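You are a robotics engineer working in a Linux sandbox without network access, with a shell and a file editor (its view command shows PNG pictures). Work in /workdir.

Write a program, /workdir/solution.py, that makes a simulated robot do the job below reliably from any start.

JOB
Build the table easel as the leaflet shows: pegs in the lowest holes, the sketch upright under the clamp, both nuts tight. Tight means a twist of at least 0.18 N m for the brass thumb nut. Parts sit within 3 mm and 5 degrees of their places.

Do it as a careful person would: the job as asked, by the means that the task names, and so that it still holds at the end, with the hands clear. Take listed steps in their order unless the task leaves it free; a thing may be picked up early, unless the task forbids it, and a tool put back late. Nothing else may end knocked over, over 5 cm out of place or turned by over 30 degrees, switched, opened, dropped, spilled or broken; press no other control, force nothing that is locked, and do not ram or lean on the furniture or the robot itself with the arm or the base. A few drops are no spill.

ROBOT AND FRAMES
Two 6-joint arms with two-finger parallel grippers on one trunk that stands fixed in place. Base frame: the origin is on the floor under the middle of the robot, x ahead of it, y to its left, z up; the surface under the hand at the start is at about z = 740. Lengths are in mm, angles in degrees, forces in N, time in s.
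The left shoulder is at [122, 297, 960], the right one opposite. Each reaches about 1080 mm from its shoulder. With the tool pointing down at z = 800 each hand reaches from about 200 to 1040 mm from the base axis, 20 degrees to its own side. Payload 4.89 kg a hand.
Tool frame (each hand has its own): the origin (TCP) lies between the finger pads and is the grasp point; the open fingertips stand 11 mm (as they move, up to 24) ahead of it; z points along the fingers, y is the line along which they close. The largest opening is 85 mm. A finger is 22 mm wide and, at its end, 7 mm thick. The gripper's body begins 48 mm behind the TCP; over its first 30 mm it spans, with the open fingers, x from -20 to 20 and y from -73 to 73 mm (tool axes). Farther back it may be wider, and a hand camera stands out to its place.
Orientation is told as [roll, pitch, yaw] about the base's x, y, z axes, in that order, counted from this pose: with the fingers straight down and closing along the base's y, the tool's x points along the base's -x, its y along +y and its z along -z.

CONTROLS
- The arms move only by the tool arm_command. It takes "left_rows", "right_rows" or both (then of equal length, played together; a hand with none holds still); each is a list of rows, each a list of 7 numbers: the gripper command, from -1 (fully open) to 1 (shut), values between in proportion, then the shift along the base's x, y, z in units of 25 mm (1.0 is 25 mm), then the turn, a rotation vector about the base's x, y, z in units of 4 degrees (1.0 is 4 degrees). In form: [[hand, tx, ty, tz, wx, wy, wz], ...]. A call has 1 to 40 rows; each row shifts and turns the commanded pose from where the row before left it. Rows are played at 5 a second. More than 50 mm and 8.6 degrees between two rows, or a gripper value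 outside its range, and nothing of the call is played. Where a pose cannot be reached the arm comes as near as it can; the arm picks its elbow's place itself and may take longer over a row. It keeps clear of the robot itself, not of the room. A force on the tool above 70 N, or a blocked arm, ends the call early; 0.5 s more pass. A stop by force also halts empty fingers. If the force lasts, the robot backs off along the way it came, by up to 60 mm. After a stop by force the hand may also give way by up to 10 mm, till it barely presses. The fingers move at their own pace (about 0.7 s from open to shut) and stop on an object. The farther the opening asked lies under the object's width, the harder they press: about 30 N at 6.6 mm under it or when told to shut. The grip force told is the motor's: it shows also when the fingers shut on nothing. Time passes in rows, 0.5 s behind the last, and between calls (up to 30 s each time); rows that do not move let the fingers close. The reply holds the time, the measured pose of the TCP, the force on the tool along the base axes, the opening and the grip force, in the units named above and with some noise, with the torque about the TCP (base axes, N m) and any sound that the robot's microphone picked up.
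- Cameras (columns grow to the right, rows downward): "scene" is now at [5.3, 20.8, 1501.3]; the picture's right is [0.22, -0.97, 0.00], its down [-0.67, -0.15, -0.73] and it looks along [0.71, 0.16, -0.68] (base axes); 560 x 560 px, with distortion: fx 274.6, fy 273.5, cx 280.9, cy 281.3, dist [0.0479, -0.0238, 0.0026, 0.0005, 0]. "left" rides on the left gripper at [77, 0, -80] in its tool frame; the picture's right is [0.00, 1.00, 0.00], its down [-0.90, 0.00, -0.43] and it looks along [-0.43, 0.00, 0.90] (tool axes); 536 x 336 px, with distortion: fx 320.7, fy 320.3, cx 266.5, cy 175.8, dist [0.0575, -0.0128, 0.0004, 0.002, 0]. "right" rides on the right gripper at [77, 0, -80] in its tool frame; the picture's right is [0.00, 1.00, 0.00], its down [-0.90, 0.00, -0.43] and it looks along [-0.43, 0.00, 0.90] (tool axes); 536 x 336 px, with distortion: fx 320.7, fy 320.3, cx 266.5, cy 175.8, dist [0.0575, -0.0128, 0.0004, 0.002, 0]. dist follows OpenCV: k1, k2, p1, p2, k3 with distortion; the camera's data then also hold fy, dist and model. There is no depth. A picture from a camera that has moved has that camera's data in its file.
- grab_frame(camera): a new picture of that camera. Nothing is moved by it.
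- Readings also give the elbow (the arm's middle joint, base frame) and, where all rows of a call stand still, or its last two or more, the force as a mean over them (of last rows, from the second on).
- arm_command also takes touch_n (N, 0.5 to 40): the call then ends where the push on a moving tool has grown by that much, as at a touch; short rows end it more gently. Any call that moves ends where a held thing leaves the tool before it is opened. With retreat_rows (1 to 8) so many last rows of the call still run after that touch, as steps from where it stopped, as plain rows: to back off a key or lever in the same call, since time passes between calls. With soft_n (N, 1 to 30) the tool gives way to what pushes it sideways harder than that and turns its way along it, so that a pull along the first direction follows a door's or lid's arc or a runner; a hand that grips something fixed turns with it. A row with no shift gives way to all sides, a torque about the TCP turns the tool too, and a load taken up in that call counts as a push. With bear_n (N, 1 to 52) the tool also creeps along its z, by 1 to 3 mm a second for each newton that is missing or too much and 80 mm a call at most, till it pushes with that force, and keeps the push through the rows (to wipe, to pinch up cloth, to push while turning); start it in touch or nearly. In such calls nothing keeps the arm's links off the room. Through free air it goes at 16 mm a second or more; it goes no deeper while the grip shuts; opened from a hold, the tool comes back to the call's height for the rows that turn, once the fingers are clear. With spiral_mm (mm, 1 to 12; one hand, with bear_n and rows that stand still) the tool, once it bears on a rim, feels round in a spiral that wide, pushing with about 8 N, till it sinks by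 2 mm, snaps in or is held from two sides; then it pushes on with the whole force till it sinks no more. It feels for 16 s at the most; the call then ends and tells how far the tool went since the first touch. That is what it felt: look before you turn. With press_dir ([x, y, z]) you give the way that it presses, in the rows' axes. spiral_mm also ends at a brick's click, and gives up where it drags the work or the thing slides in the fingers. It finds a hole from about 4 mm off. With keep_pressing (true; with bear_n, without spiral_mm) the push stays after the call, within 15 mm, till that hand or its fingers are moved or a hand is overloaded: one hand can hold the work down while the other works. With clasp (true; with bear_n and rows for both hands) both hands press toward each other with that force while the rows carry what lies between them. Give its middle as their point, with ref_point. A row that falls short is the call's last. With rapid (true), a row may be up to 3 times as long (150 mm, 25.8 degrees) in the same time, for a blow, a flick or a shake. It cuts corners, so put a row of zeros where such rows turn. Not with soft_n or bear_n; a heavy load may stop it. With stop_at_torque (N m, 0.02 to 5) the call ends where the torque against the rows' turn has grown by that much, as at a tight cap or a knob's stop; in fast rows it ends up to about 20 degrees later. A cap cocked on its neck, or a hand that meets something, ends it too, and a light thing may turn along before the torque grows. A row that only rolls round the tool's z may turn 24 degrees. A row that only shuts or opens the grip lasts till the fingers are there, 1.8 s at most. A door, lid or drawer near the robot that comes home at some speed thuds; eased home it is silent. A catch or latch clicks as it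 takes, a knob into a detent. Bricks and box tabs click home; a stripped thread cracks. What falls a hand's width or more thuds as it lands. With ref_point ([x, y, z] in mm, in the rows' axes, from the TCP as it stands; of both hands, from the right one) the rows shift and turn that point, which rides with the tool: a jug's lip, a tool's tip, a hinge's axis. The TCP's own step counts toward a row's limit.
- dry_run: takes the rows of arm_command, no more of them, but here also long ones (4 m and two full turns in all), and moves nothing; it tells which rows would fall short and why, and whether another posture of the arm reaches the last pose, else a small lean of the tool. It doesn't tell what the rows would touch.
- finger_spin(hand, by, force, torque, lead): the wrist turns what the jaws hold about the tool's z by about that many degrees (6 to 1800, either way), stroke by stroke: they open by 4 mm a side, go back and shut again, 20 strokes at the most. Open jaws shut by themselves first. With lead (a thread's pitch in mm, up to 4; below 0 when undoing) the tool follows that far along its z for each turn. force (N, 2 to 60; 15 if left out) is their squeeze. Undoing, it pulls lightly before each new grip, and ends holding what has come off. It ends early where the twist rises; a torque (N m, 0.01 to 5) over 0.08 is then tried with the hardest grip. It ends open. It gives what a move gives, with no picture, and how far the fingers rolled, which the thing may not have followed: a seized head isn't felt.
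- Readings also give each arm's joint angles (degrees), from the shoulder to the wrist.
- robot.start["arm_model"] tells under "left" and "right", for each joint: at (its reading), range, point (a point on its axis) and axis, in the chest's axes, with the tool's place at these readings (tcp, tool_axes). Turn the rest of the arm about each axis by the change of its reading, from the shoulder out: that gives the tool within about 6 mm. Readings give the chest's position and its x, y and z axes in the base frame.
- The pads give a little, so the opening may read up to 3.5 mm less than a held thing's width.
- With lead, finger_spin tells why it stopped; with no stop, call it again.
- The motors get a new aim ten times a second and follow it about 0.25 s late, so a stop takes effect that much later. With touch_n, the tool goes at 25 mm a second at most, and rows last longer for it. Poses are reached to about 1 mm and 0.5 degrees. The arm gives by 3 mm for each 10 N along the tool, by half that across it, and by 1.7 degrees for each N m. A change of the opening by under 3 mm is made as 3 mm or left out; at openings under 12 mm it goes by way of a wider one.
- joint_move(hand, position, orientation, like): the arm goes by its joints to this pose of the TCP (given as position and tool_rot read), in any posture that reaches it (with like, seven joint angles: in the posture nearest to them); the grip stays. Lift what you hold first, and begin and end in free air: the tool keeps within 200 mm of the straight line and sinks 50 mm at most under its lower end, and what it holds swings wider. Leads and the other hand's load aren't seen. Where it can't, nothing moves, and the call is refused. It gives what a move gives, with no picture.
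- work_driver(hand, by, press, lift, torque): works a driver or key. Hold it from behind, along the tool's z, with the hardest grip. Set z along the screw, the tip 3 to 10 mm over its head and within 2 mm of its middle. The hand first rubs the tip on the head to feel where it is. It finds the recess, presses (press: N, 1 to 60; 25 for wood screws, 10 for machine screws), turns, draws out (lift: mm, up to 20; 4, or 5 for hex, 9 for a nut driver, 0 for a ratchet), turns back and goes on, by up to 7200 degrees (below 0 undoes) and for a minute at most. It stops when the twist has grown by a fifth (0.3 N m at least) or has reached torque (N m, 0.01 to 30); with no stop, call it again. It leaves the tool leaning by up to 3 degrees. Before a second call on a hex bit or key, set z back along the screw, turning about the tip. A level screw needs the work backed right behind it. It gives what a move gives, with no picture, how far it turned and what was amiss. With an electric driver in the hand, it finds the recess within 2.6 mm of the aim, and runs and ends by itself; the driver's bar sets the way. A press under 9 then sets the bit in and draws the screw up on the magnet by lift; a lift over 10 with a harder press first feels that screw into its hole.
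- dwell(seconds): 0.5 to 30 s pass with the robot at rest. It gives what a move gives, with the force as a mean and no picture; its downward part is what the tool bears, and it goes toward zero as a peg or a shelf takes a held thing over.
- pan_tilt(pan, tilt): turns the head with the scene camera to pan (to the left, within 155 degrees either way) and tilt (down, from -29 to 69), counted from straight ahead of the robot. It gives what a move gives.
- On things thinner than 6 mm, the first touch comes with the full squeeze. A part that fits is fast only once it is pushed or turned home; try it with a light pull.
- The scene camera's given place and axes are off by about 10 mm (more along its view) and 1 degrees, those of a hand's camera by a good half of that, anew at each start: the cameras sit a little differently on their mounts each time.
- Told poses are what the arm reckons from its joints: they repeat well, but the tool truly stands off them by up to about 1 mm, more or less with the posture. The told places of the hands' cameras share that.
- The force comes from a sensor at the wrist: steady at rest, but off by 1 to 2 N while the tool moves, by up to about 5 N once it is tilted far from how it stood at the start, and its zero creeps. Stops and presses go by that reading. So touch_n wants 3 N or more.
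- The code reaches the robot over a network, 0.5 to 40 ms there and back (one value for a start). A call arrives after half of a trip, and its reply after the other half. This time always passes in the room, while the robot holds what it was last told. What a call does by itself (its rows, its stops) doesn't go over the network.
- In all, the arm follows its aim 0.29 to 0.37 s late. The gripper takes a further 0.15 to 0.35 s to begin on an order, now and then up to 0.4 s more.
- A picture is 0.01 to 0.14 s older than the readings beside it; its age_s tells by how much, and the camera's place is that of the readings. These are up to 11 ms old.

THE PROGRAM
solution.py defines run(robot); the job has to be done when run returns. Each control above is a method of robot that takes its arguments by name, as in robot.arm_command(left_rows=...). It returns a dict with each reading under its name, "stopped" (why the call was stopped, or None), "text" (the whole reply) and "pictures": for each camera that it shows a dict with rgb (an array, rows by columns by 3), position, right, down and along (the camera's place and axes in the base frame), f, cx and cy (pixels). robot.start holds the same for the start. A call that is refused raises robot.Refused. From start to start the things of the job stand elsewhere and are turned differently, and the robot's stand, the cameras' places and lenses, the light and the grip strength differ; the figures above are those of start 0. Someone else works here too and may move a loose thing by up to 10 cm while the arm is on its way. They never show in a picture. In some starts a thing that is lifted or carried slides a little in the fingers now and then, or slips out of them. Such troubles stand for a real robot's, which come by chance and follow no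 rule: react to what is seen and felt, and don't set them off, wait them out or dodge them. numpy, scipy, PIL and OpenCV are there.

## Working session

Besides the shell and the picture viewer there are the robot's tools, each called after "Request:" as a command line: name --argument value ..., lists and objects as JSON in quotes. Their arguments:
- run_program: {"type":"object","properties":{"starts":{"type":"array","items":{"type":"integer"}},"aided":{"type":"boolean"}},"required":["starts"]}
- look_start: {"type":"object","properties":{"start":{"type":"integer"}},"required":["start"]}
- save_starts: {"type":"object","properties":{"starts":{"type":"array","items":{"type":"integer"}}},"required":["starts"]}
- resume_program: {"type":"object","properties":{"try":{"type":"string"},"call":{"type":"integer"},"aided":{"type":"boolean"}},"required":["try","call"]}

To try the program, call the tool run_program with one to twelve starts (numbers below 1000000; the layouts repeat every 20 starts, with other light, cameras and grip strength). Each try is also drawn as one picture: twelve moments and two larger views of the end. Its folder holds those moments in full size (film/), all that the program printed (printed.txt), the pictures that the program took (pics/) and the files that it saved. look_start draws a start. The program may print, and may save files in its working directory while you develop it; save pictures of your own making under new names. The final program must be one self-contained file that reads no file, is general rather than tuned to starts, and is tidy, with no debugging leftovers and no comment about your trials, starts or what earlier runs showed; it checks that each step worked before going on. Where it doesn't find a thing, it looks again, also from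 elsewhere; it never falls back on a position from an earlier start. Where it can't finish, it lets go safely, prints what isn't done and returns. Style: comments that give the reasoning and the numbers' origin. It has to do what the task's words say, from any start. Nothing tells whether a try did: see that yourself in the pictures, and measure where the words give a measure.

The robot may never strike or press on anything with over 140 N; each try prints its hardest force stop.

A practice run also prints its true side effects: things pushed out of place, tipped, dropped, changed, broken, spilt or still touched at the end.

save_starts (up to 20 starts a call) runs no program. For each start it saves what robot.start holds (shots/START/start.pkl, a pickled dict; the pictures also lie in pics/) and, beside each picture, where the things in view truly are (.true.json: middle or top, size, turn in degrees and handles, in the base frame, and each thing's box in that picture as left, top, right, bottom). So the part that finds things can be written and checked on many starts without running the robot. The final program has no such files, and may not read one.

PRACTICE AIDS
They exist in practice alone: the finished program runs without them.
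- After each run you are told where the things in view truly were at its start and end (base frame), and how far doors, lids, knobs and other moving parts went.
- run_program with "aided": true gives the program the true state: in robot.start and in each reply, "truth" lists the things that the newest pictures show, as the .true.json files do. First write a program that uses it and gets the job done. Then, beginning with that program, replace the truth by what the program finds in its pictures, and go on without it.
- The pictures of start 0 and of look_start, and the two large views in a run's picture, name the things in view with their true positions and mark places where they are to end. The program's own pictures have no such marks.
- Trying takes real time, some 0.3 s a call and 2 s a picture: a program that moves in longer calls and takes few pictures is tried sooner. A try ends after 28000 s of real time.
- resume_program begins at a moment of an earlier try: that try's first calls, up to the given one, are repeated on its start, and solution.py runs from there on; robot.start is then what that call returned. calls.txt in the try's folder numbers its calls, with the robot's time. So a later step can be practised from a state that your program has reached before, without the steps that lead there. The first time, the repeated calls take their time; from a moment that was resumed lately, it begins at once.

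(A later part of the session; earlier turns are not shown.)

Request:
run_program --starts '[224,225,226,227,228,229,230,231,232,233,234,235]'

```text
start 224: the program ran to its end; ended at 1444 s after 633 calls; force stops 0; side effects: none; picture: runs/075_start224/film.png
truly, at the start (base frame, mm): easel base middle [846.0, 64.0, 770.0], turned -88.0 degrees; canvas ledge middle [810.0, 353.0, 749.0], turned -107.0 degrees; sketched canvas middle [860.0, -167.0, 811.0], turned -92.0 degrees; canvas clamp middle [907.0, 445.0, 749.0], turned 89.0 degrees; top rail middle [965.0, 323.0, 746.0], turned 90.0 degrees; steel water cup middle [645.0, 161.0, 765.0], turned -95.0 degrees; easel upright middle [635.0, 396.0, 748.0], turned 5.0 degrees; ledge peg middle [1038.0, 72.0, 764.0], turned -67.0 degrees; brass washer middle [700.0, -121.0, 769.0], turned -92.0 degrees; easel upright middle [708.0, 421.0, 748.0], turned 4.0 degrees; ledge peg middle [619.0, -163.0, 764.0], turned 67.0 degrees; brass washer middle [698.0, -176.0, 769.0], turned -92.0 degrees; brass thumb nut middle [691.0, -250.0, 767.0], turned -92.0 degrees; brass thumb nut middle [747.0, -252.0, 767.0], turned -92.0 degrees; small parts block middle [721.0, -191.0, 754.0], turned -92.0 degrees; canvas holder middle [860.0, -167.0, 755.0], turned -92.0 degrees
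truly, at the end (base frame, mm): easel base middle [666.0, 100.0, 770.0], turned -90.0 degrees; canvas ledge middle [696.0, 100.0, 845.0], turned -90.0 degrees; sketched canvas middle [701.0, 100.0, 912.0], turned -90.0 degrees; canvas clamp middle [721.0, 100.0, 976.0], turned -90.0 degrees; top rail middle [735.0, 99.0, 998.0], turned -90.0 degrees; steel water cup middle [616.0, 18.0, 774.0], turned -26.0 degrees; easel upright middle [713.0, 40.0, 888.0], turned -90.0 degrees; ledge peg middle [685.0, 40.0, 831.0], turned 68.0 degrees; easel upright middle [713.0, 160.0, 888.0], turned -91.0 degrees; ledge peg middle [685.0, 160.0, 831.0], turned -69.0 degrees; brass thumb nut middle [737.0, 159.0, 1014.0], turned -145.0 degrees; brass thumb nut middle [737.0, 40.0, 1014.0], turned -13.0 degrees
While setting the base: the cup met something on the way down.
While fitting the clamp: the clamp has slipped out of the fingers.
The easel is built.

start 225: the program ran to its end; ended at 1024 s after 467 calls; force stops 0; side effects: none; picture: runs/075_start225/film.png
truly, at the start (base frame, mm): easel base middle [932.0, 49.0, 770.0], turned -175.0 degrees; canvas ledge middle [689.0, 314.0, 749.0], turned -86.0 degrees; sketched canvas middle [866.0, -171.0, 811.0], turned -80.0 degrees; canvas clamp middle [839.0, 271.0, 749.0], turned -84.0 degrees; top rail middle [858.0, 476.0, 746.0], turned -99.0 degrees; steel water cup middle [735.0, 87.0, 765.0], turned 91.0 degrees; easel upright middle [583.0, 435.0, 748.0], turned -1.0 degrees; ledge peg middle [561.0, -305.0, 764.0], turned 68.0 degrees; brass washer middle [588.0, -53.0, 769.0], turned -105.0 degrees; easel upright middle [627.0, 383.0, 748.0], turned 1.0 degrees; ledge peg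 middle [698.0, -190.0, 764.0], turned -15.0 degrees; brass washer middle [574.0, -106.0, 769.0], turned -105.0 degrees; brass thumb nut middle [551.0, -177.0, 767.0], turned -105.0 degrees; brass thumb nut middle [605.0, -192.0, 767.0], turned -105.0 degrees; small parts block middle [593.0, -126.0, 754.0], turned -105.0 degrees; canvas holder middle [866.0, -171.0, 755.0], turned -80.0 degrees
truly, at the end (base frame, mm): easel base middle [586.0, 130.0, 770.0], turned -80.0 degrees; canvas ledge middle [615.0, 135.0, 845.0], turned -80.0 degrees; sketched canvas middle [620.0, 136.0, 912.0], turned -80.0 degrees; canvas clamp middle [640.0, 140.0, 976.0], turned -80.0 degrees; top rail middle [654.0, 142.0, 998.0], turned 100.0 degrees; steel water cup middle [551.0, 41.0, 774.0], turned 12.0 degrees; easel upright middle [642.0, 80.0, 888.0], turned -80.0 degrees; ledge peg middle [615.0, 75.0, 831.0], turned -131.0 degrees; easel upright middle [621.0, 197.0, 888.0], turned -80.0 degrees; ledge peg middle [594.0, 192.0, 831.0], turned 135.0 degrees; brass thumb nut middle [646.0, 201.0, 1014.0], turned -90.0 degrees; brass thumb nut middle [666.0, 84.0, 1014.0], turned -87.0 degrees
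The easel is built.

start 226: the program ran to its end; ended at 1237 s after 564 calls; force stops 0; side effects: none; picture: runs/075_start226/film.png
truly, at the start (base frame, mm): easel base middle [816.0, 26.0, 770.0], turned -82.0 degrees; canvas ledge middle [752.0, 315.0, 749.0], turned -89.0 degrees; sketched canvas middle [828.0, -266.0, 811.0], turned -109.0 degrees; canvas clamp middle [822.0, 295.0, 749.0], turned -90.0 degrees; top rail middle [879.0, 314.0, 746.0], turned -90.0 degrees; steel water cup middle [669.0, 1.0, 765.0], turned -102.0 degrees; easel upright middle [575.0, 291.0, 748.0], turned 7.0 degrees; ledge peg middle [767.0, -135.0, 764.0], turned -99.0 degrees; brass washer middle [640.0, -261.0, 769.0], turned -90.0 degrees; easel upright middle [639.0, 329.0, 748.0], turned 5.0 degrees; ledge peg middle [695.0, -151.0, 764.0], turned 86.0 degrees; brass washer middle [640.0, -316.0, 769.0], turned -90.0 degrees; brass thumb nut middle [636.0, -391.0, 767.0], turned -90.0 degrees; brass thumb nut middle [692.0, -391.0, 767.0], turned -90.0 degrees; small parts block middle [664.0, -331.0, 754.0], turned -90.0 degrees
truly, at the end (base frame, mm): easel base middle [614.0, -1.0, 770.0], turned -90.0 degrees; canvas ledge middle [644.0, -1.0, 845.0], turned -90.0 degrees; sketched canvas middle [649.0, -1.0, 912.0], turned -90.0 degrees; canvas clamp middle [670.0, 0.0, 976.0], turned -90.0 degrees; top rail middle [684.0, -1.0, 998.0], turned -90.0 degrees; steel water cup middle [564.0, -83.0, 774.0], turned -132.0 degrees; easel upright middle [661.0, -60.0, 888.0], turned -90.0 degrees; ledge peg middle [633.0, -60.0, 831.0], turned 89.0 degrees; easel upright middle [661.0, 59.0, 888.0], turned -90.0 degrees; brass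 thumb nut middle [686.0, 59.0, 1014.0], turned -103.0 degrees; brass thumb nut middle [686.0, -60.0, 1014.0], turned -97.0 degrees
While setting the base: the base has slipped out of the fingers.
While fitting the rail: the rail has slipped out of the fingers.
The easel is built.

start 227: the program ran to its end; ended at 1352 s after 738 calls; force stops 0; side effects: none; picture: runs/075_start227/film.png
truly, at the start (base frame, mm): easel base middle [677.0, -16.0, 770.0], turned -66.0 degrees; canvas ledge middle [650.0, 279.0, 749.0], turned -86.0 degrees; sketched canvas middle [709.0, -315.0, 811.0], turned -109.0 degrees; canvas clamp middle [726.0, 270.0, 749.0], turned -90.0 degrees; top rail middle [802.0, 309.0, 746.0], turned -73.0 degrees; steel water cup middle [470.0, -336.0, 765.0], turned 32.0 degrees; easel upright middle [497.0, 214.0, 748.0], turned 9.0 degrees; ledge peg middle [833.0, -71.0, 764.0], turned 4.0 degrees; brass washer middle [553.0, -217.0, 769.0], turned -93.0 degrees; easel upright middle [581.0, 326.0, 748.0], turned -4.0 degrees; ledge peg middle [866.0, -226.0, 764.0], turned -84.0 degrees; brass washer middle [550.0, -272.0, 769.0], turned -93.0 degrees; brass thumb nut middle [543.0, -347.0, 767.0], turned -93.0 degrees; brass thumb nut middle [599.0, -349.0, 767.0], turned -93.0 degrees; canvas holder middle [709.0, -315.0, 755.0], turned -109.0 degrees; small parts block middle [574.0, -288.0, 754.0], turned -93.0 degrees
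truly, at the end (base frame, mm): easel base middle [605.0, -50.0, 770.0], turned -90.0 degrees; canvas ledge middle [634.0, -50.0, 845.0], turned -90.0 degrees; sketched canvas middle [639.0, -50.0, 912.0], turned -89.0 degrees; canvas clamp middle [659.0, -50.0, 976.0], turned -89.0 degrees; top rail middle [674.0, -50.0, 998.0], turned -89.0 degrees; steel water cup middle [470.0, -336.0, 765.0], turned 32.0 degrees; easel upright middle [652.0, -110.0, 888.0], turned -90.0 degrees; easel upright middle [651.0, 10.0, 888.0], turned -90.0 degrees; ledge peg middle [624.0, -110.0, 831.0], turned 85.0 degrees; brass thumb nut middle [641.0, -238.0, 754.0], turned 164.0 degrees; brass thumb nut middle [674.0, 10.0, 1014.0], turned 122.0 degrees
While fitting the peg: the peg has slipped out of the fingers.
While fitting the nut: the nut has slipped out of the fingers.
While fitting the nut: no nut is in sight.
While fitting the nut: no nut is in sight.
While fitting the nut: no nut is in sight.
While fitting the nut: no nut is in sight.
While fitting the nut: no nut is in sight.
While fitting the nut: no nut is in sight.
Not done: fitting the nut; fitting the cup; checking the canvas.

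start 228: the program ran to its end; ended at 1091 s after 479 calls; force stops 0; side effects: none; picture: runs/075_start228/film.png
truly, at the start (base frame, mm): easel base middle [692.0, -49.0, 770.0], turned 160.0 degrees; canvas ledge middle [723.0, 120.0, 749.0], turned 179.0 degrees; sketched canvas middle [800.0, -282.0, 811.0], turned -69.0 degrees; canvas clamp middle [715.0, 286.0, 749.0], turned -109.0 degrees; top rail middle [811.0, 295.0, 746.0], turned -85.0 degrees; steel water cup middle [491.0, 28.0, 765.0], turned -113.0 degrees; easel upright middle [476.0, 262.0, 748.0], turned 8.0 degrees; ledge peg middle [869.0, -120.0, 764.0], turned -12.0 degrees; brass washer middle [617.0, -220.0, 769.0], turned -96.0 degrees; easel upright middle [536.0, 330.0, 748.0], turned -1.0 degrees; ledge peg middle [522.0, -54.0, 764.0], turned 177.0 degrees; brass washer middle [611.0, -274.0, 769.0], turned -96.0 degrees; brass thumb nut middle [599.0, -349.0, 767.0], turned -96.0 degrees; brass thumb nut middle [654.0, -355.0, 767.0], turned -96.0 degrees; small parts block middle [633.0, -292.0, 754.0], turned -96.0 degrees; easel leaflet middle [975.0, 201.0, 873.0], turned -97.0 degrees
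truly, at the end (base frame, mm): easel base middle [639.0, -50.0, 770.0], turned -92.0 degrees; canvas ledge middle [669.0, -51.0, 846.0], turned -92.0 degrees; sketched canvas middle [675.0, -50.0, 912.0], turned -92.0 degrees; canvas clamp middle [695.0, -51.0, 976.0], turned -92.0 degrees; top rail middle [709.0, -52.0, 998.0], turned 88.0 degrees; steel water cup middle [587.0, -130.0, 774.0], turned 156.0 degrees; easel upright middle [688.0, 8.0, 888.0], turned -92.0 degrees; ledge peg middle [657.0, -110.0, 831.0], turned 86.0 degrees; easel upright middle [684.0, -111.0, 888.0], turned -92.0 degrees; brass thumb nut middle [713.0, 8.0, 1014.0], turned 19.0 degrees; brass thumb nut middle [709.0, -111.0, 1014.0], turned -98.0 degrees
While setting the base: the base is not where it was.
The easel is built.

start 229: the program ran to its end; ended at 1400 s after 801 calls; force stops 0; side effects: none; picture: runs/075_start229/film.png
truly, at the start (base frame, mm): easel base middle [631.0, 122.0, 770.0], turned -179.0 degrees; canvas ledge middle [907.0, 143.0, 749.0], turned 162.0 degrees; sketched canvas middle [904.0, -28.0, 811.0], turned -100.0 degrees; canvas clamp middle [737.0, 431.0, 749.0], turned -78.0 degrees; top rail middle [846.0, 450.0, 746.0], turned -82.0 degrees; steel water cup middle [543.0, -47.0, 765.0], turned 104.0 degrees; easel upright middle [532.0, 382.0, 748.0], turned 5.0 degrees; ledge peg middle [534.0, 13.0, 764.0], turned 11.0 degrees; brass washer middle [633.0, -59.0, 769.0], turned -89.0 degrees; easel upright middle [656.0, 430.0, 748.0], turned 2.0 degrees; ledge peg middle [790.0, -22.0, 764.0], turned 148.0 degrees; brass washer middle [634.0, -114.0, 769.0], turned -89.0 degrees; brass thumb nut middle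 [631.0, -189.0, 767.0], turned -89.0 degrees; brass thumb nut middle [687.0, -188.0, 767.0], turned -89.0 degrees; small parts block middle [658.0, -128.0, 754.0], turned -89.0 degrees; canvas holder middle [904.0, -28.0, 755.0], turned -100.0 degrees
truly, at the end (base frame, mm): easel base middle [616.0, 120.0, 770.0], turned -70.0 degrees; canvas ledge middle [644.0, 130.0, 845.0], turned -70.0 degrees; sketched canvas middle [649.0, 131.0, 912.0], turned -70.0 degrees; canvas clamp middle [668.0, 138.0, 976.0], turned -71.0 degrees; top rail middle [681.0, 143.0, 998.0], turned -71.0 degrees; steel water cup middle [543.0, -47.0, 765.0], turned 104.0 degrees; easel upright middle [680.0, 79.0, 888.0], turned -70.0 degrees; ledge peg middle [614.0, 182.0, 831.0], turned 111.0 degrees; brass washer middle [644.0, 192.0, 995.0], turned -11.0 degrees; easel upright middle [640.0, 192.0, 888.0], turned -70.0 degrees; ledge peg middle [654.0, 69.0, 831.0], turned -64.0 degrees; brass washer middle [661.0, 199.0, 1005.0], turned -162.0 degrees; brass thumb nut middle [631.0, -189.0, 767.0], turned -89.0 degrees; brass thumb nut middle [687.0, -188.0, 767.0], turned -89.0 degrees
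While fitting the clamp: the clamp is not where it was.
While fitting the rail: the rail has slipped out of the fingers.
While fitting the washer: the washer is not seen in its place.
While fitting the washer: no washer is in sight.
While fitting the washer: no washer is in sight.
While fitting the washer: no washer is in sight.
While fitting the washer: no washer is in sight.
While fitting the washer: no washer is in sight.
While fitting the washer: no washer is in sight.
Not done: fitting the washer; fitting the nut; fitting the nut; fitting the cup; checking the canvas.

start 230: the program ran to its end; ended at 1205 s after 563 calls; force stops 0; side effects: none; picture: runs/075_start230/film.png
truly, at the start (base frame, mm): easel base middle [947.0, 27.0, 770.0], turned -166.0 degrees; canvas ledge middle [679.0, 411.0, 749.0], turned -89.0 degrees; sketched canvas middle [806.0, -231.0, 811.0], turned -88.0 degrees; canvas clamp middle [777.0, 324.0, 749.0], turned -83.0 degrees; top rail middle [845.0, 370.0, 746.0], turned -90.0 degrees; steel water cup middle [663.0, -22.0, 765.0], turned -105.0 degrees; easel upright middle [577.0, 401.0, 748.0], turned 2.0 degrees; ledge peg middle [558.0, -217.0, 764.0], turned 132.0 degrees; brass washer middle [664.0, -142.0, 769.0], turned -100.0 degrees; easel upright middle [625.0, 399.0, 748.0], turned 0.0 degrees; ledge peg middle [599.0, 98.0, 764.0], turned 5.0 degrees; brass washer middle [654.0, -196.0, 769.0], turned -100.0 degrees; brass thumb nut middle [637.0, -269.0, 767.0], turned -100.0 degrees; brass thumb nut middle [692.0, -279.0, 767.0], turned -100.0 degrees; small parts block middle [675.0, -215.0, 754.0], turned -100.0 degrees; canvas holder middle [806.0, -231.0, 755.0], turned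 -88.0 degrees
truly, at the end (base frame, mm): easel base middle [595.0, 80.0, 770.0], turned -90.0 degrees; canvas ledge middle [625.0, 79.0, 845.0], turned -90.0 degrees; sketched canvas middle [630.0, 80.0, 912.0], turned -90.0 degrees; canvas clamp middle [650.0, 80.0, 976.0], turned -90.0 degrees; top rail middle [664.0, 79.0, 998.0], turned 90.0 degrees; steel water cup middle [545.0, -3.0, 774.0], turned -135.0 degrees; easel upright middle [642.0, 20.0, 888.0], turned -90.0 degrees; ledge peg middle [614.0, 139.0, 831.0], turned 79.0 degrees; easel upright middle [641.0, 139.0, 888.0], turned -90.0 degrees; ledge peg middle [614.0, 20.0, 831.0], turned -152.0 degrees; brass thumb nut middle [666.0, 139.0, 1014.0], turned 149.0 degrees; brass thumb nut middle [666.0, 20.0, 1014.0], turned -85.0 degrees
While fitting the nut: the fingers did not close on the nut.
The easel is built.

start 231: the program ran to its end; ended at 1066 s after 484 calls; force stops 0; side effects: none; picture: runs/075_start231/film.png
truly, at the start (base frame, mm): easel base middle [955.0, 42.0, 770.0], turned 179.0 degrees; canvas ledge middle [691.0, 379.0, 749.0], turned -96.0 degrees; sketched canvas middle [794.0, -204.0, 811.0], turned -75.0 degrees; canvas clamp middle [778.0, 351.0, 749.0], turned -84.0 degrees; top rail middle [849.0, 283.0, 746.0], turned -88.0 degrees; steel water cup middle [662.0, 98.0, 765.0], turned 145.0 degrees; easel upright middle [552.0, 381.0, 748.0], turned 14.0 degrees; ledge peg middle [736.0, 35.0, 764.0], turned -122.0 degrees; brass washer middle [632.0, -100.0, 769.0], turned -89.0 degrees; easel upright middle [627.0, 316.0, 748.0], turned 0.0 degrees; ledge peg middle [647.0, -314.0, 764.0], turned -147.0 degrees; brass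 washer middle [633.0, -155.0, 769.0], turned -89.0 degrees; brass thumb nut middle [631.0, -230.0, 767.0], turned -89.0 degrees; brass thumb nut middle [687.0, -229.0, 767.0], turned -89.0 degrees; small parts block middle [658.0, -170.0, 754.0], turned -89.0 degrees; canvas holder middle [794.0, -204.0, 755.0], turned -75.0 degrees
truly, at the end (base frame, mm): easel base middle [566.0, 109.0, 770.0], turned -90.0 degrees; canvas ledge middle [596.0, 109.0, 845.0], turned -90.0 degrees; sketched canvas middle [601.0, 110.0, 912.0], turned -90.0 degrees; canvas clamp middle [622.0, 109.0, 976.0], turned -90.0 degrees; top rail middle [636.0, 109.0, 998.0], turned -90.0 degrees; steel water cup middle [516.0, 27.0, 774.0], turned 175.0 degrees; easel upright middle [613.0, 50.0, 888.0], turned -90.0 degrees; ledge peg middle [585.0, 169.0, 831.0], turned -109.0 degrees; easel upright middle [613.0, 169.0, 888.0], turned -90.0 degrees; ledge peg middle [585.0, 49.0, 831.0], turned 75.0 degrees; brass thumb nut middle [638.0, 169.0, 1014.0], turned -107.0 degrees; brass thumb nut middle [638.0, 50.0, 1014.0], turned -67.0 degrees
The easel is built.

start 232: the program ran to its end; ended at 1058 s after 484 calls; force stops 0; side effects: none; picture: runs/075_start232/film.png
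truly, at the start (base frame, mm): easel base middle [748.0, 18.0, 770.0], turned 7.0 degrees; canvas ledge middle [592.0, 332.0, 749.0], turned -90.0 degrees; sketched canvas middle [746.0, -218.0, 811.0], turned -104.0 degrees; canvas clamp middle [673.0, 224.0, 749.0], turned -90.0 degrees; top rail middle [743.0, 278.0, 746.0], turned -96.0 degrees; steel water cup middle [557.0, 82.0, 765.0], turned -164.0 degrees; easel upright middle [450.0, 277.0, 748.0], turned -16.0 degrees; ledge peg middle [500.0, -10.0, 764.0], turned 25.0 degrees; brass washer middle [559.0, -226.0, 769.0], turned -98.0 degrees; easel upright middle [526.0, 324.0, 748.0], turned 0.0 degrees; ledge peg middle [431.0, -156.0, 764.0], turned 61.0 degrees; brass washer middle [551.0, -281.0, 769.0], turned -98.0 degrees; brass thumb nut middle [537.0, -354.0, 767.0], turned -98.0 degrees; brass thumb nut middle [593.0, -362.0, 767.0], turned -98.0 degrees; small parts block middle [573.0, -299.0, 754.0], turned -98.0 degrees; canvas holder middle [746.0, -218.0, 755.0], turned -104.0 degrees
truly, at the end (base frame, mm): easel base middle [604.0, 0.0, 770.0], turned -90.0 degrees; canvas ledge middle [634.0, 0.0, 846.0], turned -90.0 degrees; sketched canvas middle [639.0, 1.0, 912.0], turned -90.0 degrees; canvas clamp middle [659.0, 0.0, 976.0], turned -90.0 degrees; top rail middle [674.0, -1.0, 998.0], turned -90.0 degrees; steel water cup middle [554.0, -81.0, 774.0], turned 166.0 degrees; easel upright middle [651.0, -60.0, 888.0], turned -91.0 degrees; ledge peg middle [624.0, 60.0, 831.0], turned -86.0 degrees; ledge peg middle [623.0, -60.0, 831.0], turned 95.0 degrees; brass thumb nut middle [676.0, 60.0, 1014.0], turned -77.0 degrees; brass thumb nut middle [675.0, -60.0, 1014.0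], turned -97.0 degrees
The easel is built.

start 233: the program ran to its end; ended at 1321 s after 615 calls; force stops 0; side effects: none; picture: runs/075_start233/film.png
truly, at the start (base frame, mm): easel base middle [719.0, 50.0, 770.0], turned -93.0 degrees; canvas ledge middle [753.0, 339.0, 749.0], turned -86.0 degrees; sketched canvas middle [884.0, -173.0, 811.0], turned -107.0 degrees; canvas clamp middle [826.0, 320.0, 749.0], turned -90.0 degrees; top rail middle [906.0, 344.0, 746.0], turned -77.0 degrees; steel water cup middle [584.0, -39.0, 765.0], turned -134.0 degrees; easel upright middle [599.0, 361.0, 748.0], turned 8.0 degrees; ledge peg middle [916.0, -47.0, 764.0], turned -69.0 degrees; brass washer middle [670.0, -146.0, 769.0], turned -96.0 degrees; easel upright middle [678.0, 324.0, 748.0], turned 3.0 degrees; ledge peg middle [693.0, -359.0, 764.0], turned 126.0 degrees; brass washer middle [664.0, -200.0, 769.0], turned -96.0 degrees; brass thumb nut middle [651.0, -274.0, 767.0], turned -96.0 degrees; brass thumb nut middle [707.0, -280.0, 767.0], turned -96.0 degrees; small parts block middle [686.0, -218.0, 754.0], turned -96.0 degrees
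truly, at the end (base frame, mm): easel base middle [611.0, 43.0, 770.0], turned -75.0 degrees; canvas ledge middle [639.0, 50.0, 846.0], turned -75.0 degrees; sketched canvas middle [643.0, 52.0, 912.0], turned -75.0 degrees; canvas clamp middle [663.0, 57.0, 976.0], turned -75.0 degrees; top rail middle [676.0, 60.0, 999.0], turned 105.0 degrees; steel water cup middle [584.0, -50.0, 774.0], turned -144.0 degrees; easel upright middle [639.0, 113.0, 888.0], turned -76.0 degrees; ledge peg middle [613.0, 106.0, 831.0], turned 151.0 degrees; easel upright middle [671.0, -3.0, 888.0], turned -75.0 degrees; ledge peg middle [645.0, -10.0, 831.0], turned -74.0 degrees; brass washer middle [661.0, 118.0, 1005.0], turned -9.0 degrees; brass thumb nut middle [662.0, 119.0, 1014.0], turned -96.0 degrees; brass thumb nut middle [694.0, 4.0, 1014.0], turned -89.0 degrees
While fitting the upright: the upright sticks 27 mm short of its place.
The easel is built.

start 234: the program ran to its end; ended at 1057 s after 480 calls; force stops 0; side effects: none; picture: runs/075_start234/film.png
truly, at the start (base frame, mm): easel base middle [650.0, 87.0, 770.0], turned -92.0 degrees; canvas ledge middle [590.0, 346.0, 749.0], turned -88.0 degrees; sketched canvas middle [666.0, -290.0, 811.0], turned -109.0 degrees; canvas clamp middle [675.0, 341.0, 749.0], turned -100.0 degrees; top rail middle [761.0, 340.0, 746.0], turned -96.0 degrees; steel water cup middle [472.0, 29.0, 765.0], turned -60.0 degrees; easel upright middle [452.0, 242.0, 748.0], turned 11.0 degrees; ledge peg middle [813.0, -24.0, 764.0], turned -92.0 degrees; brass washer middle [500.0, -222.0, 769.0], turned -93.0 degrees; easel upright middle [526.0, 317.0, 748.0], turned -3.0 degrees; ledge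 peg middle [866.0, -50.0, 764.0], turned 180.0 degrees; brass washer middle [497.0, -277.0, 769.0], turned -93.0 degrees; brass thumb nut middle [489.0, -351.0, 767.0], turned -93.0 degrees; brass thumb nut middle [545.0, -354.0, 767.0], turned -93.0 degrees; small parts block middle [520.0, -293.0, 754.0], turned -93.0 degrees; canvas holder middle [666.0, -290.0, 755.0], turned -109.0 degrees
truly, at the end (base frame, mm): easel base middle [595.0, -50.0, 770.0], turned -90.0 degrees; canvas ledge middle [624.0, -50.0, 846.0], turned -90.0 degrees; sketched canvas middle [630.0, -52.0, 912.0], turned -90.0 degrees; canvas clamp middle [650.0, -50.0, 976.0], turned -90.0 degrees; top rail middle [664.0, -50.0, 998.0], turned 90.0 degrees; steel water cup middle [544.0, -132.0, 774.0], turned -151.0 degrees; easel upright middle [641.0, -110.0, 888.0], turned -90.0 degrees; brass washer middle [665.0, 10.0, 1005.0], turned 20.0 degrees; easel upright middle [642.0, 10.0, 888.0], turned -90.0 degrees; ledge peg middle [613.0, -110.0, 831.0], turned -91.0 degrees; brass washer middle [665.0, -111.0, 1005.0], turned 23.0 degrees; brass thumb nut middle [666.0, 10.0, 1014.0], turned 135.0 degrees; brass thumb nut middle [666.0, -110.0, 1014.0], turned -104.0 degrees; small parts block middle [520.0, -293.0, 754.0], turned -93.0 degrees
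The easel is built.

start 235: the program ran to its end; ended at 1085 s after 466 calls; force stops 0; side effects: none; picture: runs/075_start235/film.png
truly, at the start (base frame, mm): easel base middle [676.0, 118.0, 770.0], turned -71.0 degrees; canvas ledge middle [693.0, 437.0, 749.0], turned -87.0 degrees; sketched canvas middle [792.0, -144.0, 811.0], turned -85.0 degrees; canvas clamp middle [815.0, 360.0, 749.0], turned 85.0 degrees; top rail middle [940.0, 123.0, 746.0], turned -45.0 degrees; steel water cup middle [518.0, -251.0, 765.0], turned 14.0 degrees; easel upright middle [522.0, 402.0, 748.0], turned 1.0 degrees; ledge peg middle [989.0, -20.0, 764.0], turned -85.0 degrees; brass washer middle [641.0, -70.0, 769.0], turned -94.0 degrees; easel upright middle [613.0, 445.0, 748.0], turned 10.0 degrees; ledge peg middle [603.0, -283.0, 764.0], turned 20.0 degrees; brass washer middle [637.0, -124.0, 769.0], turned -94.0 degrees; brass thumb nut middle [628.0, -199.0, 767.0], turned -94.0 degrees; brass thumb nut middle [684.0, -203.0, 767.0], turned -94.0 degrees; small parts block middle [660.0, -141.0, 754.0], turned -94.0 degrees; canvas holder middle [792.0, -144.0, 755.0], turned -85.0 degrees
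truly, at the end (base frame, mm): easel base middle [596.0, 130.0, 770.0], turned -80.0 degrees; canvas ledge middle [625.0, 135.0, 845.0], turned -80.0 degrees; sketched canvas middle [630.0, 138.0, 912.0], turned -80.0 degrees; canvas clamp middle [650.0, 140.0, 976.0], turned -80.0 degrees; top rail middle [664.0, 142.0, 998.0], turned 100.0 degrees; steel water cup middle [561.0, 40.0, 774.0], turned -10.0 degrees; easel upright middle [652.0, 80.0, 888.0], turned -80.0 degrees; ledge peg middle [625.0, 75.0, 831.0], turned 102.0 degrees; brass washer middle [655.0, 201.0, 1005.0], turned -10.0 degrees; easel upright middle [631.0, 197.0, 888.0], turned -80.0 degrees; ledge peg middle [604.0, 192.0, 831.0], turned -76.0 degrees; brass thumb nut middle [656.0, 201.0, 1014.0], turned -91.0 degrees; brass thumb nut middle [677.0, 84.0, 1014.0], turned -96.0 degrees
The easel is built.
```

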